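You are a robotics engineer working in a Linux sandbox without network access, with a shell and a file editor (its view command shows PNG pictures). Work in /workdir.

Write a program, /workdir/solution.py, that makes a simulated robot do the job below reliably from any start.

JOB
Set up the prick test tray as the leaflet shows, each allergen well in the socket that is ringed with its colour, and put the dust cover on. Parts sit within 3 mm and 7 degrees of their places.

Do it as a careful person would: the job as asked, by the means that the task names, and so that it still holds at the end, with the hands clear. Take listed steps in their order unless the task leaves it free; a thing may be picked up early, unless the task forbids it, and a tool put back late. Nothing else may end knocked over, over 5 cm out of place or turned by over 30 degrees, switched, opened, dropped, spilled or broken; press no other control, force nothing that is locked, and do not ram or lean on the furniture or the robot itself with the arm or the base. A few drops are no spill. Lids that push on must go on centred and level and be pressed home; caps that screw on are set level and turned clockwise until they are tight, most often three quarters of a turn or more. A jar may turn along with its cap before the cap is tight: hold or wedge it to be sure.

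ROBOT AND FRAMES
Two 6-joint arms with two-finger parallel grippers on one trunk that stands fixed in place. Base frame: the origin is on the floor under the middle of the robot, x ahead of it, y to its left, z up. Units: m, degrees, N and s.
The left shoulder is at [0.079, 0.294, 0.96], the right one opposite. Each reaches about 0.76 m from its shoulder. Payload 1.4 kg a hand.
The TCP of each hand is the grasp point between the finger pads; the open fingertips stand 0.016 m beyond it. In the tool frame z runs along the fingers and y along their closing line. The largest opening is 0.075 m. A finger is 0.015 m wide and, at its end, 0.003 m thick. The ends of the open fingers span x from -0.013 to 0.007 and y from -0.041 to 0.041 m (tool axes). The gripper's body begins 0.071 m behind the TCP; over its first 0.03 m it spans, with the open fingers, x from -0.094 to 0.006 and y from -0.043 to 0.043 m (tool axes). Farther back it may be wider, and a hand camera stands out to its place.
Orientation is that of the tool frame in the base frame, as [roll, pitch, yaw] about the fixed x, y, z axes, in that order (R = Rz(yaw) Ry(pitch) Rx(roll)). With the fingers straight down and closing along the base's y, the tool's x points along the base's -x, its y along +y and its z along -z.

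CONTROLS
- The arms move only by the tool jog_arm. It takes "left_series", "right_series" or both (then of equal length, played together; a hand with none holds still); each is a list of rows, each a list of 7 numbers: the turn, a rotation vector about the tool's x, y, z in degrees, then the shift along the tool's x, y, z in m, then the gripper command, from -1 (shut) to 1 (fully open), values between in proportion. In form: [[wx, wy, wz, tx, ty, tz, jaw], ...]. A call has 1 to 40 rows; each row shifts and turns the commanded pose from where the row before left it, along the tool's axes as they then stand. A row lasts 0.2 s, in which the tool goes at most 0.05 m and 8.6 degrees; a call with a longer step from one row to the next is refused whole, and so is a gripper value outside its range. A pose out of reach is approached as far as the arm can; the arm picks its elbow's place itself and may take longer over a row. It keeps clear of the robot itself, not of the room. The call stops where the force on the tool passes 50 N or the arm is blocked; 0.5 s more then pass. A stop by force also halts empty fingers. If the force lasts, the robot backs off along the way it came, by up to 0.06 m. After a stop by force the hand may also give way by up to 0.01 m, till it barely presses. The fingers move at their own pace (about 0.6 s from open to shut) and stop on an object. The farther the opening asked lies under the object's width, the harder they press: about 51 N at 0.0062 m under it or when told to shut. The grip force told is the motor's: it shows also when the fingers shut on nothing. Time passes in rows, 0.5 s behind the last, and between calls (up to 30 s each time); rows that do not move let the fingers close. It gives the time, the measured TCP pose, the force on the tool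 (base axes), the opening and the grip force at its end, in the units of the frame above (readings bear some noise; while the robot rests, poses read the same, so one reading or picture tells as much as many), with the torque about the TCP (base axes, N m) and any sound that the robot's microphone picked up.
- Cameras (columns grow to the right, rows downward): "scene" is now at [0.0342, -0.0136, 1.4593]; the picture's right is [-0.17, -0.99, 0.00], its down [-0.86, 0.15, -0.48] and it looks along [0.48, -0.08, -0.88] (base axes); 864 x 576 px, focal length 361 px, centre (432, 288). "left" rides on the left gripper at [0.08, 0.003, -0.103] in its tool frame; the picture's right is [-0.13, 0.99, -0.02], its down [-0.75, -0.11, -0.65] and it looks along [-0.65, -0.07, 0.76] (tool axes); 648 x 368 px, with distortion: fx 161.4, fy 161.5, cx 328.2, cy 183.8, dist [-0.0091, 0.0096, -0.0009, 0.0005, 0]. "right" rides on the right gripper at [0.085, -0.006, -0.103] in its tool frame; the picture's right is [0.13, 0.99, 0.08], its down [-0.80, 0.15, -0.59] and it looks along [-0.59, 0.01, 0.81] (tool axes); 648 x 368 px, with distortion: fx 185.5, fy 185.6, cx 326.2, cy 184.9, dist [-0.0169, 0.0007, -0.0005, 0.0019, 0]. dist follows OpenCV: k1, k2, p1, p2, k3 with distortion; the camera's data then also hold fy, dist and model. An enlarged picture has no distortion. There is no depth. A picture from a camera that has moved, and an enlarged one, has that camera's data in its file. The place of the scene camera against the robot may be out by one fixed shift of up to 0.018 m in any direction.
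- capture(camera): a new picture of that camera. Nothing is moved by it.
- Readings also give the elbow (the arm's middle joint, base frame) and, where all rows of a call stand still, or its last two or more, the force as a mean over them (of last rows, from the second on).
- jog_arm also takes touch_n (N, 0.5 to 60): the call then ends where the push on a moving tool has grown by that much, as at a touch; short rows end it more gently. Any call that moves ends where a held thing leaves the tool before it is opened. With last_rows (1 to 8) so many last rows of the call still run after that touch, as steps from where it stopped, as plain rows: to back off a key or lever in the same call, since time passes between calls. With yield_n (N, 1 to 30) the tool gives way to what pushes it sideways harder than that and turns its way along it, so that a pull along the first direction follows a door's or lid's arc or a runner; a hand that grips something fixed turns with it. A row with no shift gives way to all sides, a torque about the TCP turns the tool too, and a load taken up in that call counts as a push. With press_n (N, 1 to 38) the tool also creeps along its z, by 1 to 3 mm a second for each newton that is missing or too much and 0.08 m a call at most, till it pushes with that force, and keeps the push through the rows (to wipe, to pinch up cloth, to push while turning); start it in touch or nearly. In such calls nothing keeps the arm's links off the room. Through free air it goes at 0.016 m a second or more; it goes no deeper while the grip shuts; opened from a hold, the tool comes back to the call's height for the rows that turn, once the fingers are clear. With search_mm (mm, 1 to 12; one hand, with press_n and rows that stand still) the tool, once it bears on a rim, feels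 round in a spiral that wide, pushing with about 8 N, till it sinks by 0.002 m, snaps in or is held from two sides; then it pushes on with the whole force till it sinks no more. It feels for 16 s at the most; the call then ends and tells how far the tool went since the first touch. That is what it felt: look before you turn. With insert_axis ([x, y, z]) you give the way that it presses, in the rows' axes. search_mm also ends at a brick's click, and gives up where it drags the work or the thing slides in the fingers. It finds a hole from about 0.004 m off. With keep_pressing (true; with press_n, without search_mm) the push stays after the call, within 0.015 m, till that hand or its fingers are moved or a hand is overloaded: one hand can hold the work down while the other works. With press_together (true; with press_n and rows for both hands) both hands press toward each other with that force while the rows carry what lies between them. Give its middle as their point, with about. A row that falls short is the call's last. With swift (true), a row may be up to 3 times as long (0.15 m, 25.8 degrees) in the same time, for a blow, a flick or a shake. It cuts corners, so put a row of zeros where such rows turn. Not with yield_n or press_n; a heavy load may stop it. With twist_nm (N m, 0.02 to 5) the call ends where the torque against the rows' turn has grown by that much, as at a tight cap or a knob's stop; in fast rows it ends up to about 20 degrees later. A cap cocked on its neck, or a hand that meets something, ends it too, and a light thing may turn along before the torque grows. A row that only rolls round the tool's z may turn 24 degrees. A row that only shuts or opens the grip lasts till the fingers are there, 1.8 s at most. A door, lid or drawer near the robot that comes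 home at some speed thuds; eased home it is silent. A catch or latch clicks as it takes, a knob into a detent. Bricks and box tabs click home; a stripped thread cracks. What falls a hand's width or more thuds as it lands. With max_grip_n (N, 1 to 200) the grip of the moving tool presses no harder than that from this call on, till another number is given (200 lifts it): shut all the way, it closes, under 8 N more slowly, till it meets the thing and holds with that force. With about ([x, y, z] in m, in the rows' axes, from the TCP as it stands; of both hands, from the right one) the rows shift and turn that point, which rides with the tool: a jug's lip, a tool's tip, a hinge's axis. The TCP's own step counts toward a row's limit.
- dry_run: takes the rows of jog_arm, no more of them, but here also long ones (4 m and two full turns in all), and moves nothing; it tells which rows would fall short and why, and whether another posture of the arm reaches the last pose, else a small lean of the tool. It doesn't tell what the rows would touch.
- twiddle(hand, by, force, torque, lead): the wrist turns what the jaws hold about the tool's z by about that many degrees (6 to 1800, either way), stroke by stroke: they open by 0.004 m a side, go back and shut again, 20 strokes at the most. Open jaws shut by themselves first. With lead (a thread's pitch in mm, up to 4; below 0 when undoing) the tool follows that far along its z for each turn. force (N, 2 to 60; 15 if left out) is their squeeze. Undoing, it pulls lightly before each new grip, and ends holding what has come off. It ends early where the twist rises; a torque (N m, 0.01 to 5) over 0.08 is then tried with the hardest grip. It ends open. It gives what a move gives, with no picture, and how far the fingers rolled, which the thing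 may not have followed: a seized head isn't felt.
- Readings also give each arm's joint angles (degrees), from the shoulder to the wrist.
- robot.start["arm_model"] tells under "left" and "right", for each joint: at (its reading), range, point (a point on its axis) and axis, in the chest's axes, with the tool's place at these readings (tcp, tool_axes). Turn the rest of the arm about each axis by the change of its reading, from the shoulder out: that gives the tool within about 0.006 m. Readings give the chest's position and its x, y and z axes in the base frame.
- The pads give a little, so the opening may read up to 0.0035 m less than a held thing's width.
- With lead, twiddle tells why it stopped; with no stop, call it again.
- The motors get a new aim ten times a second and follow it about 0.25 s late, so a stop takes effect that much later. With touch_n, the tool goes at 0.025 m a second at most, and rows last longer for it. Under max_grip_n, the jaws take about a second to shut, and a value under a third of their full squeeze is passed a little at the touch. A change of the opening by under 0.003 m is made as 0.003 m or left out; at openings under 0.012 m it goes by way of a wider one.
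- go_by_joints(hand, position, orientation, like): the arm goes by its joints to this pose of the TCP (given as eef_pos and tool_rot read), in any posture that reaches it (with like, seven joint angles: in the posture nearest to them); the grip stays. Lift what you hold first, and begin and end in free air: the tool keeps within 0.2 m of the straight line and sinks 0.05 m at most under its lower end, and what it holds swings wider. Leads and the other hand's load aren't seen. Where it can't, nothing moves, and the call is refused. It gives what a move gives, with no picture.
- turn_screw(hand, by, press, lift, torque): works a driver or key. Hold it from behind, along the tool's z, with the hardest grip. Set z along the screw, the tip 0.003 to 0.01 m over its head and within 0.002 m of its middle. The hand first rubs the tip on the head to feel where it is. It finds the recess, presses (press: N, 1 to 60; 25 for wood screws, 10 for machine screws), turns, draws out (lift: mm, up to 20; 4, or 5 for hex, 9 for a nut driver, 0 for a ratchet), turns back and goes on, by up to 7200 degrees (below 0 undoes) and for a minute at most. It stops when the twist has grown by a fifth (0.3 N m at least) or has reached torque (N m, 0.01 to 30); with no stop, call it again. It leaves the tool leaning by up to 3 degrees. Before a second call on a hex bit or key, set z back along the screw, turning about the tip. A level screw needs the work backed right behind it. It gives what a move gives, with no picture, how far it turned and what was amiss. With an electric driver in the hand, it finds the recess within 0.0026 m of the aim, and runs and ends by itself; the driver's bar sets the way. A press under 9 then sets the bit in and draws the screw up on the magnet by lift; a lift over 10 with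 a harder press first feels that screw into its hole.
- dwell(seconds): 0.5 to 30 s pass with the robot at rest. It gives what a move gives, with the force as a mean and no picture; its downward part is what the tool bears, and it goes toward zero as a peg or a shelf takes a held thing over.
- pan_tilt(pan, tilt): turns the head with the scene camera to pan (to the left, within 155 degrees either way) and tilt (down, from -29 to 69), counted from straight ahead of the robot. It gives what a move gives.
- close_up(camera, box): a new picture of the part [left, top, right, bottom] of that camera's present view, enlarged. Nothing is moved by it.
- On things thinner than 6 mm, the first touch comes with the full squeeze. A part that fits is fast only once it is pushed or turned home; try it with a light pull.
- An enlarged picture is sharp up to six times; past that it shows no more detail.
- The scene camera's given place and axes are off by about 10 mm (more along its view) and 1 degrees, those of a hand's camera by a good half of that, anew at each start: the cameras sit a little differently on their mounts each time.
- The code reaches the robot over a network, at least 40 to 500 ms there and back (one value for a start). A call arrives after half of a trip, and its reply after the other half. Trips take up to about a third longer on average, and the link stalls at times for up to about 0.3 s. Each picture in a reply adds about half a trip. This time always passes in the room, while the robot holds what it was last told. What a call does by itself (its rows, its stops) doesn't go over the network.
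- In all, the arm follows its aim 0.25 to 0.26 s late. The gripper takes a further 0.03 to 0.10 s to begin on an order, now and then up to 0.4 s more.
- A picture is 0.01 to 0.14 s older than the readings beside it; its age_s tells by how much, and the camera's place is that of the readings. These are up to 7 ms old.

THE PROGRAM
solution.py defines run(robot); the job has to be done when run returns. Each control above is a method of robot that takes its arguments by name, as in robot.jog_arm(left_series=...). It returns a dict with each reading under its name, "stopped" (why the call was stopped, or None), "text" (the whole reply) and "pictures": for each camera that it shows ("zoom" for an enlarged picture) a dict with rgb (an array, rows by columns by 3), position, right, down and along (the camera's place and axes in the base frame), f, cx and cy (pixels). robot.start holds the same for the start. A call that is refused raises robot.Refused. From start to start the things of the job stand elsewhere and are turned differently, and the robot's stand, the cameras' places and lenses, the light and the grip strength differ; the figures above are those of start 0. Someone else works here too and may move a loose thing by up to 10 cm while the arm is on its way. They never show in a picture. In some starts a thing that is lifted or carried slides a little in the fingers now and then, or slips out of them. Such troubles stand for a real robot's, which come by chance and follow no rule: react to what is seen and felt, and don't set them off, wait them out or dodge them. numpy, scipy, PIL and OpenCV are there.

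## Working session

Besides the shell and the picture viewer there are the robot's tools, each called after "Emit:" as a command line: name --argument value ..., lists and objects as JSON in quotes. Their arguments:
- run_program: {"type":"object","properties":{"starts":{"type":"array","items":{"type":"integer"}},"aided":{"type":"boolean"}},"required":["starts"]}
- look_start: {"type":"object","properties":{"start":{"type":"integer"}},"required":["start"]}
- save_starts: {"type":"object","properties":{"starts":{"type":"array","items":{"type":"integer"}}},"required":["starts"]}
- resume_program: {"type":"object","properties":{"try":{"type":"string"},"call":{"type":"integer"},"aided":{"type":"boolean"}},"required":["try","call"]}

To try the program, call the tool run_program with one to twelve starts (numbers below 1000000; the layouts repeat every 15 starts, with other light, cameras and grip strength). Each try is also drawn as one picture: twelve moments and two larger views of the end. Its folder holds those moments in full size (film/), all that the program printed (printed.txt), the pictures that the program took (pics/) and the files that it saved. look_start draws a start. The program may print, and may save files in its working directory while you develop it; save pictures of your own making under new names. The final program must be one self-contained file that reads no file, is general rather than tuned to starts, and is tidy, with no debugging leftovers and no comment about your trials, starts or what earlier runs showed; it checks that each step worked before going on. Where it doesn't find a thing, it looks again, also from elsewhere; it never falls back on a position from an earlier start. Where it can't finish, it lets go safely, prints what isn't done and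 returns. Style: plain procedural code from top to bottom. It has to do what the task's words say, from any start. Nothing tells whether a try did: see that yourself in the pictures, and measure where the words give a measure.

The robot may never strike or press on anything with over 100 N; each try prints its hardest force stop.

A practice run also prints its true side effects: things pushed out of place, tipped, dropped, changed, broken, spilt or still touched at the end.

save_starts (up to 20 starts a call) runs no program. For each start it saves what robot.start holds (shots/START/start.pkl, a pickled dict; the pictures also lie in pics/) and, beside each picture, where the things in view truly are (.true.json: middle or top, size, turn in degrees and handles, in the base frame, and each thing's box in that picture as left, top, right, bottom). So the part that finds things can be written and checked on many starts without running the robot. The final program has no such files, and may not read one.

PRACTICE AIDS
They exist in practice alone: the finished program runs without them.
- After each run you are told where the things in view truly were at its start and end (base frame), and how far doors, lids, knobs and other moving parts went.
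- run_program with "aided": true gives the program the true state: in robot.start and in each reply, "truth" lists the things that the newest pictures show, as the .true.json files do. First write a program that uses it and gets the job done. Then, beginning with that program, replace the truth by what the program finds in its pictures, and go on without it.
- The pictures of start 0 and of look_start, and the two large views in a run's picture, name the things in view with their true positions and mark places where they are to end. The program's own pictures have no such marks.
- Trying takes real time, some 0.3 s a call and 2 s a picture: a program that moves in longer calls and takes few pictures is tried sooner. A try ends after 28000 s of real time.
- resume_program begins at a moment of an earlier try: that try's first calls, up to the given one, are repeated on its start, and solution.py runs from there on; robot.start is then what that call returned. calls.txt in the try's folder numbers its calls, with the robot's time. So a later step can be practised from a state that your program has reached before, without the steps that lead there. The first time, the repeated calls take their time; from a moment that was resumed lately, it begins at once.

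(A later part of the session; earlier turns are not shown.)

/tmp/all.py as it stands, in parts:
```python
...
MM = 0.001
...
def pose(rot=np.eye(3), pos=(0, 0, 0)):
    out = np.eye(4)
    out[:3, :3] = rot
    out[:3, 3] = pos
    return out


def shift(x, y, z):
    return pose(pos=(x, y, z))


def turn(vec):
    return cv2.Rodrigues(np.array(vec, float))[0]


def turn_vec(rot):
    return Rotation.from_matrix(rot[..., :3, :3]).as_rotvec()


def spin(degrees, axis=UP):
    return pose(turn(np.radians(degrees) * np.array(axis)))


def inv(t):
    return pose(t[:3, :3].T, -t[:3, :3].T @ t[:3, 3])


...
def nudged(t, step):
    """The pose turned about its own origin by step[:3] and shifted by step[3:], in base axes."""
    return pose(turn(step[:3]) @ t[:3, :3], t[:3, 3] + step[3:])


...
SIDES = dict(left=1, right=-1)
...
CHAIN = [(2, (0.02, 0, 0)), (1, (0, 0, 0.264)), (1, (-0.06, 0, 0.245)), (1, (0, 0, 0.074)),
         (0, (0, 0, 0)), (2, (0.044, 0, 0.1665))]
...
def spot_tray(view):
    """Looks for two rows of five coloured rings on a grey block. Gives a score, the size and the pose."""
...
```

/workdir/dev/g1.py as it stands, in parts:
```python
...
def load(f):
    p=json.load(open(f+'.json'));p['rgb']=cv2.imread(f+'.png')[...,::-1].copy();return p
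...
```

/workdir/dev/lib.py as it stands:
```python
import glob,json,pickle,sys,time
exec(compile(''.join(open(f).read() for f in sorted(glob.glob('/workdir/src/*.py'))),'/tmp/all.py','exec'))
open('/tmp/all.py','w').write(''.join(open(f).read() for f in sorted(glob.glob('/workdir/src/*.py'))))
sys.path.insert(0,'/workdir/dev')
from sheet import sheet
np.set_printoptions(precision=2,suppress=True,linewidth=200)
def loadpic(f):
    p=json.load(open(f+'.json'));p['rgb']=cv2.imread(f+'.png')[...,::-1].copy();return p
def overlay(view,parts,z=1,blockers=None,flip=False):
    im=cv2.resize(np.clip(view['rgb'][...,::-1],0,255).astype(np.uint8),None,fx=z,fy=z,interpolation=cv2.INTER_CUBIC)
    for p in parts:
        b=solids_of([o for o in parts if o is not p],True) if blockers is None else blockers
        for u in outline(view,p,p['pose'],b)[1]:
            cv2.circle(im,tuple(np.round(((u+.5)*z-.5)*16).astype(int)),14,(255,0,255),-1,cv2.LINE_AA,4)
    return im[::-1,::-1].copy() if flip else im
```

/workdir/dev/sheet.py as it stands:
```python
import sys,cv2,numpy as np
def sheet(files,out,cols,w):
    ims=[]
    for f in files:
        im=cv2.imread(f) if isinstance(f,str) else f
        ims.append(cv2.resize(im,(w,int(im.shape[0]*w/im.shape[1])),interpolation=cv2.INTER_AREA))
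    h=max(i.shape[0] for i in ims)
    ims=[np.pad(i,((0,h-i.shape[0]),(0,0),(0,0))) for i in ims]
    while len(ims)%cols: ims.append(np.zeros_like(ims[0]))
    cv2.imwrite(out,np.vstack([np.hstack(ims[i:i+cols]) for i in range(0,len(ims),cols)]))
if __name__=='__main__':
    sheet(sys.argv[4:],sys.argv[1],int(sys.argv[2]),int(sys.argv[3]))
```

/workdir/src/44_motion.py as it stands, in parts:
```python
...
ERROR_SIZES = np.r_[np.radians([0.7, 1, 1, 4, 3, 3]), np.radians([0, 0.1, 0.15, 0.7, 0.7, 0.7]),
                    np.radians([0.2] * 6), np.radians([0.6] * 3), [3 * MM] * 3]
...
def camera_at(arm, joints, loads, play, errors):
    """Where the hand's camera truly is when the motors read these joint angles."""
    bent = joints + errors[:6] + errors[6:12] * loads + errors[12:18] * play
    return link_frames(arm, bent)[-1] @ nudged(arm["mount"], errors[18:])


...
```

Emit:
run_program --starts '[1,4,5,6,8,9,10,11,13]'

```text
start 1: the program ran to its end; ended at 171 s after 132 calls; force stops 0; side effects: none; picture: runs/012_start1/film.png
truly, at the start (base frame, m): allergen well middle [0.308, 0.118, 0.764], turned -82.0 degrees; allergen well middle [0.626, 0.299, 0.747], turned 173.0 degrees; allergen well middle [0.606, 0.174, 0.764], turned -117.0 degrees; allergen well middle [0.291, 0.02, 0.756], turned 126.0 degrees; allergen well middle [0.55, 0.167, 0.764], turned 7.0 degrees; allergen well middle [0.288, 0.212, 0.756], turned -9.0 degrees; allergen well middle [0.504, 0.163, 0.764], turned 171.0 degrees; allergen well middle [0.599, 0.122, 0.763], turned -111.0 degrees; allergen well middle [0.491, 0.223, 0.764], turned 100.0 degrees; allergen well middle [0.619, -0.006, 0.763], turned 112.0 degrees; guide plate middle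 [0.366, -0.004, 0.77], turned 99.0 degrees; twin applicator middle [0.39, -0.152, 0.773], turned -3.0 degrees; twin applicator middle [0.426, -0.152, 0.773], turned -179.0 degrees; twin applicator middle [0.461, -0.153, 0.773], turned 179.0 degrees; twin applicator middle [0.497, -0.154, 0.773], turned 179.0 degrees; twin applicator middle [0.532, -0.154, 0.773], turned 179.0 degrees
truly, at the end (base frame, m): allergen well middle [0.308, 0.118, 0.764], turned -82.0 degrees; allergen well middle [0.626, 0.299, 0.747], turned 173.0 degrees; allergen well middle [0.606, 0.174, 0.764], turned -117.0 degrees; allergen well middle [0.291, 0.02, 0.756], turned 126.0 degrees; allergen well middle [0.55, 0.167, 0.764], turned 7.0 degrees; allergen well middle [0.288, 0.212, 0.756], turned -9.0 degrees; allergen well middle [0.504, 0.163, 0.764], turned 171.0 degrees; allergen well middle [0.599, 0.122, 0.763], turned -111.0 degrees; allergen well middle [0.491, 0.223, 0.764], turned 100.0 degrees; allergen well middle [0.619, -0.006, 0.763], turned 112.0 degrees; guide plate middle [0.366, -0.004, 0.77], turned 99.0 degrees; twin applicator middle [0.39, -0.152, 0.773], turned -3.0 degrees; twin applicator middle [0.426, -0.152, 0.773], turned -179.0 degrees; twin applicator middle [0.461, -0.153, 0.773], turned 179.0 degrees; twin applicator middle [0.497, -0.154, 0.773], turned 179.0 degrees; twin applicator middle [0.532, -0.154, 0.773], turned 179.0 degrees
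True [ 0.52574777 -0.00331407  0.77       -1.71664423  0.99419691]
0.93 0.92 0.9 0.91 0.91 0.94 0.92 0.93 0.93 0.94 0.94 0.95 0.94 0.91 0.91 0.91 0.93 0.92 0.91 0.94 0.94 0.91 0.94 0.92 0.92 0.94 0.96 0.95 0.92 0.94 0.95 0.92 0.94 0.91 0.89 0.89 0.89 0.9 0.95 0.92 [0.53289998 0.00761336 0.7670265 ] 0.9923990705085843

start 4: the program ran to its end; ended at 214 s after 132 calls; force stops 0; side effects: none; picture: runs/012_start4/film.png
truly, at the start (base frame, m): allergen well middle [0.491, 0.201, 0.769], turned 140.0 degrees; allergen well middle [0.328, 0.184, 0.769], turned 102.0 degrees; allergen well middle [0.307, 0.216, 0.769], turned -96.0 degrees; allergen well middle [0.306, 0.159, 0.769], turned -2.0 degrees; allergen well middle [0.561, 0.08, 0.769], turned -12.0 degrees; allergen well middle [0.219, 0.201, 0.753], turned 99.0 degrees; allergen well middle [0.535, 0.207, 0.769], turned 111.0 degrees; allergen well middle [0.24, 0.256, 0.761], turned 116.0 degrees; allergen well middle [0.443, 0.248, 0.769], turned 16.0 degrees; allergen well middle [0.538, 0.279, 0.769], turned -32.0 degrees; guide plate middle [0.372, -0.019, 0.775], turned 87.0 degrees; twin applicator middle [0.394, -0.154, 0.777], turned -171.0 degrees; twin applicator middle [0.427, -0.149, 0.777], turned -171.0 degrees; twin applicator middle [0.459, -0.144, 0.777], turned 9.0 degrees; twin applicator middle [0.492, -0.139, 0.777], turned -171.0 degrees; twin applicator middle [0.525, -0.134, 0.777], turned -171.0 degrees
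truly, at the end (base frame, m): allergen well middle [0.491, 0.201, 0.769], turned 140.0 degrees; allergen well middle [0.328, 0.184, 0.769], turned 102.0 degrees; allergen well middle [0.307, 0.216, 0.769], turned -96.0 degrees; allergen well middle [0.306, 0.159, 0.769], turned -2.0 degrees; allergen well middle [0.561, 0.08, 0.769], turned -12.0 degrees; allergen well middle [0.219, 0.201, 0.753], turned 99.0 degrees; allergen well middle [0.535, 0.207, 0.769], turned 111.0 degrees; allergen well middle [0.24, 0.256, 0.761], turned 116.0 degrees; allergen well middle [0.443, 0.248, 0.769], turned 16.0 degrees; allergen well middle [0.538, 0.279, 0.769], turned -32.0 degrees; guide plate middle [0.372, -0.019, 0.775], turned 87.0 degrees; twin applicator middle [0.394, -0.154, 0.777], turned -171.0 degrees; twin applicator middle [0.427, -0.149, 0.777], turned -171.0 degrees; twin applicator middle [0.459, -0.144, 0.777], turned 9.0 degrees; twin applicator middle [0.492, -0.139, 0.777], turned -171.0 degrees; twin applicator middle [0.525, -0.134, 0.777], turned -171.0 degrees
True [0.50587916 0.00924507 0.77       8.65432743 0.94673682]
0.87 0.89 0.88 0.89 0.9 0.89 0.94 0.88 0.89 0.92 0.89 0.9 0.92 0.87 0.9 0.92 0.91 0.82 0.87 0.88 0.92 0.94 0.93 0.93 0.95 0.93 0.92 0.94 0.94 0.92 0.94 0.89 0.93 0.92 0.95 0.95 0.9 0.92 0.91 0.96 [ 0.49469774 -0.00327702  0.77051489] 0.9289988768937196

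start 5: the program ran to its end; ended at 187 s after 132 calls; force stops 0; side effects: none; picture: runs/012_start5/film.png
truly, at the start (base frame, m): allergen well middle [0.239, 0.11, 0.774], turned -67.0 degrees; allergen well middle [0.41, 0.119, 0.774], turned -9.0 degrees; allergen well middle [0.576, -0.02, 0.758], turned 97.0 degrees; allergen well middle [0.561, 0.221, 0.758], turned -90.0 degrees; allergen well middle [0.543, -0.094, 0.774], turned 36.0 degrees; allergen well middle [0.253, 0.251, 0.766], turned -126.0 degrees; allergen well middle [0.232, -0.034, 0.766], turned -95.0 degrees; allergen well middle [0.217, 0.052, 0.766], turned -76.0 degrees; allergen well middle [0.316, 0.08, 0.774], turned -136.0 degrees; allergen well middle [0.468, 0.27, 0.766], turned 83.0 degrees; guide plate middle [0.337, -0.051, 0.78], turned 96.0 degrees; twin applicator middle [0.35, -0.186, 0.782], turned -175.0 degrees; twin applicator middle [0.383, -0.183, 0.782], turned -175.0 degrees; twin applicator middle [0.416, -0.18, 0.782], turned -175.0 degrees; twin applicator middle [0.449, -0.177, 0.782], turned 2.0 degrees; twin applicator middle [0.482, -0.174, 0.782], turned -175.0 degrees
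truly, at the end (base frame, m): allergen well middle [0.239, 0.11, 0.774], turned -67.0 degrees; allergen well middle [0.41, 0.119, 0.774], turned -9.0 degrees; allergen well middle [0.576, -0.02, 0.758], turned 97.0 degrees; allergen well middle [0.561, 0.221, 0.758], turned -90.0 degrees; allergen well middle [0.543, -0.094, 0.774], turned 36.0 degrees; allergen well middle [0.253, 0.251, 0.766], turned -126.0 degrees; allergen well middle [0.232, -0.034, 0.766], turned -95.0 degrees; allergen well middle [0.217, 0.052, 0.766], turned -76.0 degrees; allergen well middle [0.316, 0.08, 0.774], turned -136.0 degrees; allergen well middle [0.468, 0.27, 0.766], turned 83.0 degrees; guide plate middle [0.337, -0.051, 0.78], turned 96.0 degrees; twin applicator middle [0.35, -0.186, 0.782], turned -175.0 degrees; twin applicator middle [0.383, -0.183, 0.782], turned -175.0 degrees; twin applicator middle [0.416, -0.18, 0.782], turned -175.0 degrees; twin applicator middle [0.449, -0.177, 0.782], turned 2.0 degrees; twin applicator middle [0.482, -0.174, 0.782], turned -175.0 degrees
True [ 0.44660139 -0.02402667  0.77        4.72119348  0.94667616]
0.9 0.92 0.89 0.9 0.92 0.92 0.92 0.92 0.95 0.92 0.93 0.91 0.94 0.93 0.94 0.94 0.92 0.94 0.92 0.9 0.93 0.94 0.91 0.93 0.93 0.87 0.91 0.93 0.93 0.94 0.93 0.94 0.94 0.94 0.96 0.87 0.93 0.95 0.94 0.94 [ 0.45910914 -0.0431012   0.77471467] 0.9315806761149453

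start 6: the program ran to its end; ended at 186 s after 131 calls; force stops 0; side effects: none; picture: runs/012_start6/film.png
truly, at the start (base frame, m): allergen well middle [0.402, 0.167, 0.76], turned 8.0 degrees; allergen well middle [0.554, 0.154, 0.76], turned 51.0 degrees; allergen well middle [0.607, 0.298, 0.744], turned 176.0 degrees; allergen well middle [0.466, 0.269, 0.76], turned 119.0 degrees; allergen well middle [0.473, 0.305, 0.752], turned -13.0 degrees; allergen well middle [0.331, 0.164, 0.76], turned 0.0 degrees; allergen well middle [0.546, 0.311, 0.752], turned 44.0 degrees; allergen well middle [0.554, 0.246, 0.76], turned 70.0 degrees; allergen well middle [0.61, 0.019, 0.76], turned -128.0 degrees; allergen well middle [0.494, 0.151, 0.76], turned -120.0 degrees; guide plate middle [0.389, 0.045, 0.766], turned 91.0 degrees; twin applicator middle [0.388, -0.115, 0.769], turned 176.0 degrees; twin applicator middle [0.422, -0.117, 0.769], turned 176.0 degrees; twin applicator middle [0.455, -0.12, 0.769], turned 176.0 degrees; twin applicator middle [0.489, -0.122, 0.769], turned 176.0 degrees; twin applicator middle [0.522, -0.125, 0.769], turned 176.0 degrees
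truly, at the end (base frame, m): allergen well middle [0.402, 0.167, 0.76], turned 8.0 degrees; allergen well middle [0.554, 0.154, 0.76], turned 51.0 degrees; allergen well middle [0.607, 0.298, 0.744], turned 176.0 degrees; allergen well middle [0.466, 0.269, 0.76], turned 119.0 degrees; allergen well middle [0.473, 0.305, 0.752], turned -13.0 degrees; allergen well middle [0.331, 0.164, 0.76], turned 0.0 degrees; allergen well middle [0.546, 0.311, 0.752], turned 44.0 degrees; allergen well middle [0.554, 0.246, 0.76], turned 70.0 degrees; allergen well middle [0.61, 0.019, 0.76], turned -128.0 degrees; allergen well middle [0.494, 0.151, 0.76], turned -120.0 degrees; guide plate middle [0.389, 0.045, 0.766], turned 91.0 degrees; twin applicator middle [0.388, -0.115, 0.769], turned 176.0 degrees; twin applicator middle [0.422, -0.117, 0.769], turned 176.0 degrees; twin applicator middle [0.455, -0.12, 0.769], turned 176.0 degrees; twin applicator middle [0.489, -0.122, 0.769], turned 176.0 degrees; twin applicator middle [0.522, -0.125, 0.769], turned 176.0 degrees
True [ 0.50972124  0.03354383  0.77       -3.68502974  0.91443675]
0.94 0.92 0.95 0.94 0.92 0.93 0.91 0.91 0.95 0.93 0.91 0.93 0.93 0.95 0.95 0.95 0.94 0.96 0.94 0.91 0.92 0.92 0.88 0.91 0.86 0.88 0.86 0.91 0.92 0.92 0.93 0.92 0.89 0.91 0.91 0.87 0.84 0.88 0.88 0.94 [0.51860031 0.02404356 0.76795924] 0.930325389774328

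start 8: the program ran to its end; ended at 173 s after 131 calls; force stops 0; side effects: none; picture: runs/012_start8/film.png
truly, at the start (base frame, m): allergen well middle [0.265, 0.182, 0.751], turned 51.0 degrees; allergen well middle [0.472, 0.443, 0.759], turned 24.0 degrees; allergen well middle [0.254, 0.417, 0.759], turned 105.0 degrees; allergen well middle [0.481, 0.337, 0.759], turned 54.0 degrees; allergen well middle [0.284, 0.112, 0.751], turned -86.0 degrees; allergen well middle [0.408, 0.343, 0.759], turned 105.0 degrees; allergen well middle [0.355, 0.358, 0.759], turned -39.0 degrees; allergen well middle [0.256, 0.308, 0.759], turned 0.0 degrees; allergen well middle [0.449, 0.385, 0.759], turned 59.0 degrees; allergen well middle [0.27, 0.267, 0.759], turned 19.0 degrees; guide plate middle [0.36, 0.181, 0.766], turned -77.0 degrees; twin applicator middle [0.417, 0.025, 0.768], turned -165.0 degrees; twin applicator middle [0.452, 0.034, 0.768], turned -165.0 degrees; twin applicator middle [0.486, 0.043, 0.768], turned -165.0 degrees; twin applicator middle [0.52, 0.053, 0.768], turned -165.0 degrees; twin applicator middle [0.555, 0.062, 0.768], turned -165.0 degrees
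truly, at the end (base frame, m): allergen well middle [0.265, 0.182, 0.751], turned 51.0 degrees; allergen well middle [0.472, 0.443, 0.759], turned 24.0 degrees; allergen well middle [0.254, 0.417, 0.759], turned 105.0 degrees; allergen well middle [0.481, 0.337, 0.759], turned 54.0 degrees; allergen well middle [0.284, 0.112, 0.751], turned -86.0 degrees; allergen well middle [0.408, 0.343, 0.759], turned 105.0 degrees; allergen well middle [0.355, 0.358, 0.759], turned -39.0 degrees; allergen well middle [0.256, 0.308, 0.759], turned 0.0 degrees; allergen well middle [0.449, 0.385, 0.759], turned 59.0 degrees; allergen well middle [0.27, 0.267, 0.759], turned 19.0 degrees; guide plate middle [0.36, 0.181, 0.766], turned -77.0 degrees; twin applicator middle [0.417, 0.025, 0.768], turned -165.0 degrees; twin applicator middle [0.452, 0.034, 0.768], turned -165.0 degrees; twin applicator middle [0.486, 0.043, 0.768], turned -165.0 degrees; twin applicator middle [0.52, 0.053, 0.768], turned -165.0 degrees; twin applicator middle [0.555, 0.062, 0.768], turned -165.0 degrees
True [ 0.4926567   0.20089519  0.77       14.93638115  0.96769171]
0.91 0.94 0.94 0.92 0.94 0.95 0.94 0.92 0.88 0.89 0.9 0.93 0.92 0.91 0.92 0.9 0.94 0.9 0.93 0.9 0.95 0.94 0.93 0.94 0.95 0.93 0.93 0.92 0.93 0.92 0.93 0.93 0.94 0.94 0.95 0.95 0.95 0.94 0.95 0.94 [0.5111691  0.20566964 0.75970634] 0.9947961982913308

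start 9: the program ran to its end; ended at 161 s after 131 calls; force stops 0; side effects: none; picture: runs/012_start9/film.png
truly, at the start (base frame, m): allergen well middle [0.539, 0.08, 0.765], turned -172.0 degrees; allergen well middle [0.654, 0.157, 0.765], turned -44.0 degrees; allergen well middle [0.326, 0.174, 0.757], turned 53.0 degrees; allergen well middle [0.347, 0.13, 0.765], turned -90.0 degrees; allergen well middle [0.428, 0.04, 0.765], turned 116.0 degrees; allergen well middle [0.613, 0.029, 0.765], turned 26.0 degrees; allergen well middle [0.424, 0.101, 0.765], turned -16.0 degrees; allergen well middle [0.586, 0.048, 0.765], turned 156.0 degrees; allergen well middle [0.352, -0.06, 0.765], turned -79.0 degrees; allergen well middle [0.395, 0.149, 0.765], turned 34.0 degrees; guide plate middle [0.416, -0.124, 0.772], turned -79.0 degrees; twin applicator middle [0.441, -0.257, 0.774], turned -179.0 degrees; twin applicator middle [0.475, -0.256, 0.774], turned -179.0 degrees; twin applicator middle [0.51, -0.255, 0.774], turned -179.0 degrees; twin applicator middle [0.545, -0.255, 0.774], turned -179.0 degrees; twin applicator middle [0.58, -0.254, 0.774], turned -179.0 degrees
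truly, at the end (base frame, m): allergen well middle [0.539, 0.08, 0.765], turned -172.0 degrees; allergen well middle [0.654, 0.157, 0.765], turned -44.0 degrees; allergen well middle [0.326, 0.174, 0.757], turned 53.0 degrees; allergen well middle [0.347, 0.13, 0.765], turned -90.0 degrees; allergen well middle [0.428, 0.04, 0.765], turned 116.0 degrees; allergen well middle [0.613, 0.029, 0.765], turned 26.0 degrees; allergen well middle [0.424, 0.101, 0.765], turned -16.0 degrees; allergen well middle [0.586, 0.048, 0.765], turned 156.0 degrees; allergen well middle [0.352, -0.06, 0.765], turned -79.0 degrees; allergen well middle [0.395, 0.149, 0.765], turned 34.0 degrees; guide plate middle [0.416, -0.124, 0.772], turned -79.0 degrees; twin applicator middle [0.441, -0.257, 0.774], turned -179.0 degrees; twin applicator middle [0.475, -0.256, 0.774], turned -179.0 degrees; twin applicator middle [0.51, -0.255, 0.774], turned -179.0 degrees; twin applicator middle [0.545, -0.255, 0.774], turned -179.0 degrees; twin applicator middle [0.58, -0.254, 0.774], turned -179.0 degrees
True [ 0.59121575 -0.11721434  0.77        0.76318933  0.98206483]
0.91 0.89 0.91 0.92 0.91 0.91 0.91 0.93 0.95 0.92 0.91 0.92 0.92 0.92 0.92 0.91 0.91 0.96 0.91 0.93 0.92 0.92 0.9 0.93 0.93 0.91 0.91 0.91 0.89 0.89 0.93 0.95 0.94 0.93 0.84 0.94 0.92 0.88 0.91 0.95 [ 0.55586566 -0.10971915  0.7742985 ] 0.9676814423522018

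start 10: the program ran to its end; ended at 203 s after 131 calls; force stops 0; side effects: none; picture: runs/012_start10/film.png
truly, at the start (base frame, m): allergen well middle [0.506, 0.017, 0.769], turned 60.0 degrees; allergen well middle [0.435, 0.217, 0.769], turned -93.0 degrees; allergen well middle [0.486, 0.191, 0.769], turned -101.0 degrees; allergen well middle [0.262, 0.268, 0.753], turned 179.0 degrees; allergen well middle [0.382, 0.13, 0.769], turned -49.0 degrees; allergen well middle [0.281, 0.181, 0.769], turned -111.0 degrees; allergen well middle [0.194, 0.008, 0.761], turned -102.0 degrees; allergen well middle [0.377, 0.226, 0.769], turned -37.0 degrees; allergen well middle [0.446, 0.149, 0.769], turned 100.0 degrees; allergen well middle [0.217, 0.218, 0.769], turned 105.0 degrees; guide plate middle [0.303, -0.028, 0.776], turned 97.0 degrees; twin applicator middle [0.317, -0.179, 0.778], turned -174.0 degrees; twin applicator middle [0.352, -0.175, 0.778], turned -174.0 degrees; twin applicator middle [0.387, -0.171, 0.778], turned 3.0 degrees; twin applicator middle [0.421, -0.168, 0.778], turned -174.0 degrees; twin applicator middle [0.456, -0.164, 0.778], turned -174.0 degrees
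truly, at the end (base frame, m): allergen well middle [0.506, 0.017, 0.769], turned 60.0 degrees; allergen well middle [0.435, 0.217, 0.769], turned -93.0 degrees; allergen well middle [0.486, 0.191, 0.769], turned -101.0 degrees; allergen well middle [0.262, 0.268, 0.753], turned 179.0 degrees; allergen well middle [0.382, 0.13, 0.769], turned -49.0 degrees; allergen well middle [0.281, 0.181, 0.769], turned -111.0 degrees; allergen well middle [0.194, 0.008, 0.761], turned -102.0 degrees; allergen well middle [0.377, 0.226, 0.769], turned -37.0 degrees; allergen well middle [0.446, 0.149, 0.769], turned 100.0 degrees; allergen well middle [0.217, 0.218, 0.769], turned 105.0 degrees; guide plate middle [0.303, -0.028, 0.776], turned 97.0 degrees; twin applicator middle [0.317, -0.179, 0.778], turned -174.0 degrees; twin applicator middle [0.352, -0.175, 0.778], turned -174.0 degrees; twin applicator middle [0.387, -0.171, 0.778], turned 3.0 degrees; twin applicator middle [0.421, -0.168, 0.778], turned -174.0 degrees; twin applicator middle [0.456, -0.164, 0.778], turned -174.0 degrees
True [ 0.44530774 -0.02168741  0.77        5.90572183  0.97731358]
0.9 0.9 0.92 0.94 0.93 0.91 0.9 0.91 0.9 0.89 0.88 0.88 0.93 0.93 0.89 0.89 0.91 0.89 0.91 0.89 0.88 0.91 0.9 0.89 0.86 0.89 0.94 0.88 0.88 0.91 0.91 0.9 0.85 0.93 0.91 0.88 0.85 0.85 0.91 0.92 [ 0.4296931  -0.01687798  0.77314793] 0.9679956765246113

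start 11: the program ran to its end; ended at 216 s after 131 calls; force stops 0; side effects: none; picture: runs/012_start11/film.png
truly, at the start (base frame, m): allergen well middle [0.59, 0.077, 0.771], turned -84.0 degrees; allergen well middle [0.283, -0.17, 0.763], turned -155.0 degrees; allergen well middle [0.658, -0.012, 0.771], turned -14.0 degrees; allergen well middle [0.446, 0.227, 0.763], turned 101.0 degrees; allergen well middle [0.446, 0.1, 0.771], turned -120.0 degrees; allergen well middle [0.611, 0.039, 0.771], turned 171.0 degrees; allergen well middle [0.397, 0.242, 0.763], turned -12.0 degrees; allergen well middle [0.493, 0.219, 0.763], turned -124.0 degrees; allergen well middle [0.604, 0.149, 0.771], turned -48.0 degrees; allergen well middle [0.301, -0.044, 0.754], turned -102.0 degrees; guide plate middle [0.417, -0.063, 0.778], turned -108.0 degrees; twin applicator middle [0.378, -0.216, 0.78], turned 166.0 degrees; twin applicator middle [0.412, -0.225, 0.78], turned 166.0 degrees; twin applicator middle [0.447, -0.234, 0.78], turned 166.0 degrees; twin applicator middle [0.481, -0.242, 0.78], turned 166.0 degrees; twin applicator middle [0.515, -0.251, 0.78], turned 166.0 degrees
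truly, at the end (base frame, m): allergen well middle [0.59, 0.077, 0.771], turned -84.0 degrees; allergen well middle [0.283, -0.17, 0.763], turned -155.0 degrees; allergen well middle [0.658, -0.012, 0.771], turned -14.0 degrees; allergen well middle [0.446, 0.227, 0.763], turned 101.0 degrees; allergen well middle [0.446, 0.1, 0.771], turned -120.0 degrees; allergen well middle [0.611, 0.039, 0.771], turned 171.0 degrees; allergen well middle [0.397, 0.242, 0.763], turned -12.0 degrees; allergen well middle [0.493, 0.219, 0.763], turned -124.0 degrees; allergen well middle [0.604, 0.149, 0.771], turned -48.0 degrees; allergen well middle [0.301, -0.044, 0.754], turned -102.0 degrees; guide plate middle [0.417, -0.063, 0.778], turned -108.0 degrees; twin applicator middle [0.378, -0.216, 0.78], turned 166.0 degrees; twin applicator middle [0.412, -0.225, 0.78], turned 166.0 degrees; twin applicator middle [0.447, -0.234, 0.78], turned 166.0 degrees; twin applicator middle [0.481, -0.242, 0.78], turned 166.0 degrees; twin applicator middle [0.515, -0.251, 0.78], turned 166.0 degrees
True [  0.53114387  -0.10869016   0.77       -14.87673441   0.978743  ]
0.89 0.86 0.88 0.88 0.92 0.91 0.93 0.88 0.87 0.87 0.89 0.88 0.92 0.9 0.86 0.83 0.88 0.89 0.87 0.86 0.91 0.89 0.9 0.9 0.92 0.9 0.91 0.92 0.89 0.9 0.91 0.91 0.86 0.89 0.85 0.87 0.92 0.9 0.94 0.86 [ 0.54291088 -0.08976286  0.77551168] 0.9798877339240905

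start 13: the program ran to its end; ended at 195 s after 131 calls; force stops 0; side effects: none; picture: runs/012_start13/film.png
truly, at the start (base frame, m): allergen well middle [0.382, 0.147, 0.76], turned 19.0 degrees; allergen well middle [0.265, -0.222, 0.76], turned 80.0 degrees; allergen well middle [0.335, 0.088, 0.76], turned -130.0 degrees; allergen well middle [0.218, -0.076, 0.76], turned -179.0 degrees; allergen well middle [0.301, 0.169, 0.76], turned 103.0 degrees; allergen well middle [0.425, 0.212, 0.753], turned -132.0 degrees; allergen well middle [0.415, 0.12, 0.76], turned 108.0 degrees; allergen well middle [0.417, 0.07, 0.76], turned 117.0 degrees; allergen well middle [0.467, -0.231, 0.76], turned -6.0 degrees; allergen well middle [0.514, 0.078, 0.76], turned 45.0 degrees; guide plate middle [0.301, -0.076, 0.767], turned 80.0 degrees; twin applicator middle [0.302, -0.239, 0.77], turned -179.0 degrees; twin applicator middle [0.337, -0.238, 0.77], turned -179.0 degrees; twin applicator middle [0.371, -0.237, 0.77], turned -179.0 degrees; twin applicator middle [0.406, -0.236, 0.77], turned -179.0 degrees; twin applicator middle [0.44, -0.236, 0.77], turned -179.0 degrees
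truly, at the end (base frame, m): allergen well middle [0.382, 0.147, 0.76], turned 19.0 degrees; allergen well middle [0.265, -0.222, 0.76], turned 80.0 degrees; allergen well middle [0.335, 0.088, 0.76], turned -130.0 degrees; allergen well middle [0.218, -0.076, 0.76], turned -179.0 degrees; allergen well middle [0.301, 0.169, 0.76], turned 103.0 degrees; allergen well middle [0.425, 0.212, 0.753], turned -132.0 degrees; allergen well middle [0.415, 0.12, 0.76], turned 108.0 degrees; allergen well middle [0.417, 0.07, 0.76], turned 117.0 degrees; allergen well middle [0.467, -0.231, 0.76], turned -6.0 degrees; allergen well middle [0.514, 0.078, 0.76], turned 45.0 degrees; guide plate middle [0.301, -0.076, 0.767], turned 80.0 degrees; twin applicator middle [0.302, -0.239, 0.77], turned -179.0 degrees; twin applicator middle [0.337, -0.238, 0.77], turned -179.0 degrees; twin applicator middle [0.371, -0.237, 0.77], turned -179.0 degrees; twin applicator middle [0.406, -0.236, 0.77], turned -179.0 degrees; twin applicator middle [0.44, -0.236, 0.77], turned -179.0 degrees
True [ 0.43140936 -0.06544054  0.77        2.85227484  0.95326475]
0.89 0.87 0.85 0.88 0.89 0.9 0.92 0.89 0.9 0.9 0.9 0.87 0.87 0.89 0.89 0.89 0.89 0.88 0.88 0.88 0.93 0.94 0.94 0.92 0.94 0.92 0.93 0.93 0.93 0.93 0.94 0.92 0.94 0.87 0.96 0.93 0.89 0.93 0.88 0.95 [ 0.43008354 -0.09213353  0.76337605] 0.9586364430345007
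```

```bash
cd /workdir; cat runs/012_*/printed.txt | cut -c1-260
```

```text
True [ 0.52574777 -0.00331407  0.77       -1.71664423  0.99419691]
0.93 0.92 0.9 0.91 0.91 0.94 0.92 0.93 0.93 0.94 0.94 0.95 0.94 0.91 0.91 0.91 0.93 0.92 0.91 0.94 0.94 0.91 0.94 0.92 0.92 0.94 0.96 0.95 0.92 0.94 0.95 0.92 0.94 0.91 0.89 0.89 0.89 0.9 0.95 0.92 [0.53289998 0.00761336 0.7670265 ] 0.9923990705085843
True [ 0.44530774 -0.02168741  0.77        5.90572183  0.97731358]
0.9 0.9 0.92 0.94 0.93 0.91 0.9 0.91 0.9 0.89 0.88 0.88 0.93 0.93 0.89 0.89 0.91 0.89 0.91 0.89 0.88 0.91 0.9 0.89 0.86 0.89 0.94 0.88 0.88 0.91 0.91 0.9 0.85 0.93 0.91 0.88 0.85 0.85 0.91 0.92 [ 0.4296931  -0.01687798  0.77314793] 0.9679956765246113
True [  0.53114387  -0.10869016   0.77       -14.87673441   0.978743  ]
0.89 0.86 0.88 0.88 0.92 0.91 0.93 0.88 0.87 0.87 0.89 0.88 0.92 0.9 0.86 0.83 0.88 0.89 0.87 0.86 0.91 0.89 0.9 0.9 0.92 0.9 0.91 0.92 0.89 0.9 0.91 0.91 0.86 0.89 0.85 0.87 0.92 0.9 0.94 0.86 [ 0.54291088 -0.08976286  0.77551168] 0.9798877339240905
True [ 0.43140936 -0.06544054  0.77        2.85227484  0.95326475]
0.89 0.87 0.85 0.88 0.89 0.9 0.92 0.89 0.9 0.9 0.9 0.87 0.87 0.89 0.89 0.89 0.89 0.88 0.88 0.88 0.93 0.94 0.94 0.92 0.94 0.92 0.93 0.93 0.93 0.93 0.94 0.92 0.94 0.87 0.96 0.93 0.89 0.93 0.88 0.95 [ 0.43008354 -0.09213353  0.76337605] 0.9586364430345007
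True [0.50587916 0.00924507 0.77       8.65432743 0.94673682]
0.87 0.89 0.88 0.89 0.9 0.89 0.94 0.88 0.89 0.92 0.89 0.9 0.92 0.87 0.9 0.92 0.91 0.82 0.87 0.88 0.92 0.94 0.93 0.93 0.95 0.93 0.92 0.94 0.94 0.92 0.94 0.89 0.93 0.92 0.95 0.95 0.9 0.92 0.91 0.96 [ 0.49469774 -0.00327702  0.77051489] 0.9289988768937196
True [ 0.44660139 -0.02402667  0.77        4.72119348  0.94667616]
0.9 0.92 0.89 0.9 0.92 0.92 0.92 0.92 0.95 0.92 0.93 0.91 0.94 0.93 0.94 0.94 0.92 0.94 0.92 0.9 0.93 0.94 0.91 0.93 0.93 0.87 0.91 0.93 0.93 0.94 0.93 0.94 0.94 0.94 0.96 0.87 0.93 0.95 0.94 0.94 [ 0.45910914 -0.0431012   0.77471467] 0.9315806761149453
True [ 0.50972124  0.03354383  0.77       -3.68502974  0.91443675]
0.94 0.92 0.95 0.94 0.92 0.93 0.91 0.91 0.95 0.93 0.91 0.93 0.93 0.95 0.95 0.95 0.94 0.96 0.94 0.91 0.92 0.92 0.88 0.91 0.86 0.88 0.86 0.91 0.92 0.92 0.93 0.92 0.89 0.91 0.91 0.87 0.84 0.88 0.88 0.94 [0.51860031 0.02404356 0.76795924] 0.930325389774328
True [ 0.4926567   0.20089519  0.77       14.93638115  0.96769171]
0.91 0.94 0.94 0.92 0.94 0.95 0.94 0.92 0.88 0.89 0.9 0.93 0.92 0.91 0.92 0.9 0.94 0.9 0.93 0.9 0.95 0.94 0.93 0.94 0.95 0.93 0.93 0.92 0.93 0.92 0.93 0.93 0.94 0.94 0.95 0.95 0.95 0.94 0.95 0.94 [0.5111691  0.20566964 0.75970634] 0.9947961982913308
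True [ 0.59121575 -0.11721434  0.77        0.76318933  0.98206483]
0.91 0.89 0.91 0.92 0.91 0.91 0.91 0.93 0.95 0.92 0.91 0.92 0.92 0.92 0.92 0.91 0.91 0.96 0.91 0.93 0.92 0.92 0.9 0.93 0.93 0.91 0.91 0.91 0.89 0.89 0.93 0.95 0.94 0.93 0.84 0.94 0.92 0.88 0.91 0.95 [ 0.55586566 -0.10971915  0.7742985 ] 0.9676814423522018
```

```bash
cd /workdir
mkdir -p cal; for d in runs/011_* runs/012_*; do ln -sfn ../$d cal/${d##*start}; done
cd dev && cat > c1.py <<'EOF'
from lib import *
import os
N=[0,1,4,5,6,8,9,10,11,13]
if not os.path.exists('/tmp/c1.pkl'):
    D={}
    for n in N:
        L=pickle.load(open(f'../cal/{n}/log.pkl','rb'));L['cell'].pop('lenses');D[n]=dict(cell=L['cell'],s=L['sightings'])
    pickle.dump(D,open('/tmp/c1.pkl','wb'))
D=pickle.load(open('/tmp/c1.pkl','rb'))
AP={0:(.422,-.202,.557,-.183,.771),1:(.39,-.152,.532,-.154,.773),4:(.394,-.154,.525,-.134,.777),5:(.35,-.186,.482,-.174,.782),6:(.388,-.115,.522,-.125,.769),8:(.417,.025,.555,.062,.768),9:(.441,-.257,.58,-.254,.774),10:(.317,-.179,.456,-.164,.778),11:(.378,-.216,.515,-.251,.78),13:(.302,-.239,.44,-.236,.77)}
TS={n:np.hypot(a[2]-a[0],a[3]-a[1])/.144 for n,a in AP.items()}
if __name__=='__main__':
  np.set_printoptions(precision=1)
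  for n in N:
    c=D[n]['cell'];print(n,'scale',round(c['scale'],3),round(TS[n],3),'z',round((c['tray']['pose'][2,3]-AP[n][4])*1000,1))
    for side,S in D[n]['s'].items():
        arm=c['arms'][side];q,l,p,X=(np.array([s[k] for s in S]) for k in('joints','loads','play','seen'));X[:,:3,3]*=c['scale']*MM
        m=inv(c['tray']['pose'])@camera_at(arm,q,l,p,arm['errors'])@X;e=np.degrees(arm['errors'])
        print('  ',m[:,:3,3].std(0)*1000,(np.degrees(turn_vec(m)).std(0)*10),e[:6],e[7:12],e[12:18])
EOF
python3 c1.py
```

```text
0 scale 0.953 0.947 z 3.8
   [2.8 1.2 0.9] [1.6 1.6 1.2] [ 2.   0.  -1.9  9.5 -0.8 -0.3] [ 0.1 -0.2  0.7 -0.1 -0. ] [ 0.1  0.1  0.1 -0.   0.1  0. ]
   [0.8 0.9 1.1] [2.  1.1 1.2] [ 1.6 -1.2 -0.4  2.  -0.6 -3.1] [ 0.1 -0.1  0.  -0.2  0. ] [ 0.1 -0.  -0.1  0.   0.1  0.1]
1 scale 0.992 0.986 z -6.0
   [0.4 0.5 0.5] [1.2 0.9 0.7] [ 0.7 -0.3 -0.4 -0.5 -1.8 -2.4] [ 0.   0.   0.3  0.2 -0. ] [ 0.1  0.  -0.   0.   0.1  0. ]
   [0.4 0.5 0.3] [1.1 0.7 0.6] [ 1.9 -0.5 -0.4 -3.2  1.4 -4. ] [ 0.1 -0.   0.5  0.7 -0. ] [0.1 0.  0.  0.  0.  0. ]
4 scale 0.929 0.92 z -6.5
   [0.6 0.9 1. ] [1.9 1.2 1.5] [-1.  -0.7  0.3 -2.1  0.5  1.7] [ 0.   0.   0.6 -0.2 -0. ] [ 0.1 -0.1 -0.1  0.   0.1 -0. ]
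   [0.5 0.6 1.3] [2.5 0.8 1. ] [-0.8 -0.6  0.6 -0.1  0.7 -4. ] [ 0.1  0.1  0.2 -0.   0. ] [ 0.2  0.  -0.   0.   0.1  0. ]
5 scale 0.932 0.92 z -7.3
   [0.7 0.5 0.8] [1.5 1.1 0.9] [-1.5 -0.1 -0.2 -1.7 -0.9 -0.6] [ 0.   0.   0.5  0.4 -0. ] [ 0.1  0.1  0.  -0.   0.1  0. ]
   [0.7 0.6 0.9] [1.7 1.4 0.7] [ 0.   0.  -0.1  1.3  3.8 -1.9] [ 0.   0.   0.5  0.1 -0. ] [ 0.1  0.  -0.   0.   0.1 -0. ]
6 scale 0.93 0.933 z -1.0
   [0.5 0.6 1. ] [1.8 1.1 1. ] [ 0.8 -1.4  0.2  1.2  0.5 -1.1] [ 0.1  0.   0.5 -0.1 -0. ] [ 0.1  0.1  0.  -0.   0.  -0. ]
   [0.8 0.7 0.7] [1.7 1.  1. ] [ 0.6 -1.2 -0.1 -0.5  0.8  2.2] [ 0.1  0.1  0.6 -0.2 -0. ] [ 0.1  0.  -0.1 -0.   0.1  0.1]
8 scale 0.995 0.992 z -8.3
   [0.6 0.4 0.4] [1.3 1.  0.7] [-0.6 -0.3  0.2 -2.  -0.6  3. ] [ 0.   0.   0.2  0.3 -0. ] [ 0.1  0.  -0.   0.   0.1  0. ]
   [0.7 0.7 0.5] [1.1 0.7 1.9] [-0.2  0.2 -0.4 -1.   0.8 -1.5] [ 0.1  0.   0.5  1.  -0. ] [ 0.1 -0.  -0.   0.   0.   0.1]
9 scale 0.968 0.966 z 0.3
   [0.5 0.7 0.5] [1.1 0.6 0.8] [-0.9 -1.1 -0.1  1.4 -1.4 -3.3] [0.1 0.  0.1 0.5 0. ] [0.1 0.1 0.1 0.  0.1 0.1]
   [0.8 0.4 0.6] [1.1 0.6 0.9] [-0.6 -0.5 -0.4  3.7 -0.4 -1.4] [ 0.1 -0.1  0.5  0.2  0. ] [0.2 0.1 0.  0.  0.1 0. ]
10 scale 0.968 0.971 z -4.9
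   [0.5 0.7 1.2] [2.  1.  1.1] [ 0.2 -0.9  0.4 -1.4  0.8  0.7] [ 0.1  0.1  0.7 -0.5 -0. ] [ 0.1 -0.  -0.1 -0.1  0.1  0. ]
   [0.6 0.6 0.9] [2.3 0.8 0.8] [ 0.  -0.5 -0.2 -0.4  0.4  0.5] [ 0.   0.1  0.5 -0.7 -0. ] [0.1 0.  0.1 0.  0.1 0.1]
11 scale 0.98 0.982 z -4.5
   [0.6 0.7 0.8] [1.2 0.8 1.5] [ 1.4  0.  -0.1  2.3 -1.  -2.3] [ 0.1 -0.   0.6  0.3  0. ] [ 0.1  0.  -0.1 -0.   0.1  0. ]
   [0.8 0.7 0.4] [1.5 0.8 1. ] [ 1.7 -0.8 -0.2 -1.7  1.  -0.5] [ 0.1  0.1  0.2  0.4 -0. ] [0.1 0.1 0.  0.1 0.1 0. ]
13 scale 0.959 0.959 z -6.6
   [0.7 0.5 0.7] [1.5 0.9 0.7] [-0.8 -0.4 -0.1 -2.1 -0.9 -0.3] [ 0.  -0.   0.6  0.1 -0. ] [ 0.2 -0.  -0.   0.   0.1  0.1]
   [0.4 0.5 0.6] [1.5 0.7 0.8] [-0.7 -0.6  0.1 -0.3 -0.2 -0.1] [ 0.1 -0.   0.3  0.8 -0. ] [ 0.1 -0.  -0.1  0.   0.   0. ]
```

```bash
cd /workdir/dev && cat > c2.py <<'EOF'
from c1 import *
np.set_printoptions(precision=1)
def frames(arm,q,dl,dr):
    T=shift(*arm['base'])
    for i,((ax,link),a) in enumerate(zip(CHAIN,q.T)):
        R=np.tile(np.eye(4),(len(a),1,1));R[:,:3,:3]=Rotation.from_rotvec(np.outer(a,np.eye(3)[ax])).as_matrix()
        T=T@R@pose(turn(dr[i]),np.add(link,dl[i]))
    return T
def fit(n,side,use,pr=False):
    c=D[n]['cell'];S=D[n]['s'][side];arm=c['arms'][side];q,l,p,X=(np.array([s[k] for s in S]) for k in('joints','loads','play','seen'));X[:,:3,3]*=TS[n]*MM
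    u=lambda k,v:v if k in use.split() else 1e-9
    sig=np.r_[ERROR_SIZES,[u('dl',.005)]*18,[u('dr',.02)]*18,[u('gain',.02)]*6,[u('pos',.05)]*6]
    def f(x,raw=False):
        e=x[4:]*sig
        b=q+e[:6]+e[6:12]*l+e[12:18]*p+e[60:66]*(q-q.mean(0))
        T=frames(arm,b,e[24:42].reshape(6,3),e[42:60].reshape(6,3))
        if 'pos' in use: T[:,:3,3]=frames(arm,b+e[66:72],e[24:42].reshape(6,3),e[42:60].reshape(6,3))[:,:3,3]
        m=inv(c['tray']['pose']@shift(*x[:3]*.01)@spin(x[3]))@T@nudged(arm['mount'],e[18:24])@X
        if raw: return np.c_[m[:,:3,3]*1000,np.degrees(turn_vec(m))*10]
        return np.r_[m[:,:3,3].ravel()/.0007,np.degrees(turn_vec(m)).ravel()/.15,x]
    r=least_squares(f,np.zeros(76),max_nfev=8);e=r.x[4:]*sig
    if pr: print(n,side,use,round(r.cost),f(r.x,1).std(0),np.degrees(e[:6]),'dl',e[27:39]*1000 if 'dl' in use else '',e[60:66]*100 if 'gain' in use else '',np.degrees(e[66:]) if 'pos' in use else '')
    if pr==2: print(np.c_[np.degrees(q),f(r.x,1)])
    return r.cost
fit(0,'left','',2)
for use in('dl','dr','gain','pos','dl dr gain'): fit(0,'left',use,1)
for use in('','dl','dr','gain','pos'): print(use,[round(fit(n,s,use)) for n in(0,1,4,9,10) for s in SIDES])
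EOF
python3 c2.py
```

```text
0 left  229 [2.5 1.2 0.8 1.5 1.5 1.2] [ 1.  -2.2 -2.9 12.6 -0.8 -0.2] dl   
[[ -48.    18.2   94.2   40.4  -19.9  -33.4   -1.5   -0.8    1.3   -2.     0.1    0.2]
 [ -48.8   31.1   77.3   41.6   -7.2  -18.5   -1.4    1.1    0.    -2.1    1.5    1.4]
 [ -31.7   25.5   82.2   46.5   -5.8  -17.7   -1.7    2.2    0.3    0.9   -0.1    1.8]
 [ -31.8   39.4   57.6   63.9   -6.1  -28.6    1.1    0.     0.1    0.3   -1.8   -2.6]
 [ -42.4   51.7   43.1   64.5  -16.6  -52.1    7.7   -0.6    0.3   -0.8   -2.2   -1.8]
 [ -57.3   41.3   62.7   50.5  -33.2  -58.2   -2.1    2.     0.4   -0.5    1.6    1.6]
 [ -40.    30.6   79.8   57.3  -15.6  -70.8   -0.8    0.4   -0.4    1.6   -0.    -0.7]
 [ -49.2   25.    85.1   64.    -7.1 -101.3   -1.5   -1.1    1.    -1.1    0.1   -0.6]
 [ -37.4   12.7  101.5   54.3   -8.1  -60.3   -0.9   -0.4    0.8   -1.3    0.5    1.1]
 [ -32.5    5.1  116.5   53.1    8.3  -79.7    1.3   -3.1   -0.6   -0.1   -0.3    0.3]
 [ -22.    27.5   89.    61.7    9.3  -55.5   -2.1    0.4   -2.3    3.2    4.7    1.2]
 [ -16.3   26.5   85.2   41.7    4.4   10.2   -2.2    0.5   -0.     0.4    1.9   -0.1]
 [ -13.1   39.3   69.4   62.     0.6    1.     4.1   -0.8   -0.5    2.2   -0.2   -0.1]
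 [ -17.9   38.1   65.8   58.9   22.    64.     2.5   -0.9   -0.7    0.3    0.8   -1.5]
 [ -22.7   23.4   86.9   62.6    8.5   91.5   -1.4    1.     0.2    1.1    0.3   -0.8]
 [ -35.4   32.    76.8   61.6    5.4   67.2   -2.1    1.2   -0.7   -0.5    2.3   -0.8]
 [ -56.1   32.9   77.2   63.5    0.4   19.8   -2.3    0.9    1.3   -2.3    2.7   -0.4]
 [ -48.    15.2  101.8   44.7    4.1   18.3    0.7   -0.5    1.1   -2.4    0.     0.3]
 [ -28.    17.6   99.5   31.8   10.2   20.7    0.8    0.1   -0.5   -0.4   -0.6    1.7]
 [ -37.4    8.7  114.    50.8   -4.8   82.4    1.5   -1.5   -0.9    0.5    0.6   -0.4]]
0 left dl 186 [2.2 1.1 0.8 1.4 1.7 1.2] [ 0.8 -0.7 -1.1  9.9 -0.8 -0.3] dl [  2.4   1.4  -1.1 -10.    1.4  -0.9   1.4   1.4   6.6   1.4  -1.5   3. ]  
0 left dr 181 [2.1 1.2 0.7 1.4 1.4 0.9] [ 0.3 -0.6 -1.5 13.7 -0.3 -0.1] dl   
0 left gain 206 [2.3 1.1 0.8 1.6 1.3 1.8] [ 1.  -0.  -1.7  9.3 -0.8 -0.2] dl  [-0.8  0.5  0.3  3.8  0.3  0. ] 
0 left pos 207 [2.3 1.1 0.9 1.4 1.7 1.3] [ 1.1 -0.1 -0.4  8.8 -0.8  0.1] dl   [-0.5 -0.5 -3.1  5.1 -0.9 -0.2]
0 left dl dr gain 140 [1.8 1.1 0.7 1.4 1.2 1. ] [ 0.3  0.5 -0.4  7.3 -0.3 -0.1] dl [ 5.1  0.8 -1.9 -5.   0.8 -0.4  1.9  0.9  3.   1.9 -2.1  3.3] [-0.2  1.7  1.1  4.6  0.7  0. ] 
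 [229, 78, 32, 29, 102, 109, 34, 42, 103, 89]
dl [186, 67, 27, 23, 76, 79, 29, 32, 78, 70]
dr [181, 70, 24, 23, 73, 93, 27, 32, 88, 76]
gain [206, 74, 29, 25, 96, 103, 31, 37, 100, 83]
pos [207, 70, 27, 26, 88, 92, 32, 35, 89, 74]
```

```bash
cd /workdir
cd dev && cat > t3.py <<'EOF'
from lib import *
ims=[]
for n in [0,1,4,5,6,8,9,10,11,13]:
    L=pickle.load(open(f'../cal/{n}/log.pkl','rb'));ims.append(L['leaflet']['rgb'][60:520,100:760,::-1].copy())
sheet(ims[:9],'/tmp/a.png',3,620)
EOF
python3 t3.py
```

```text
(no output)
```

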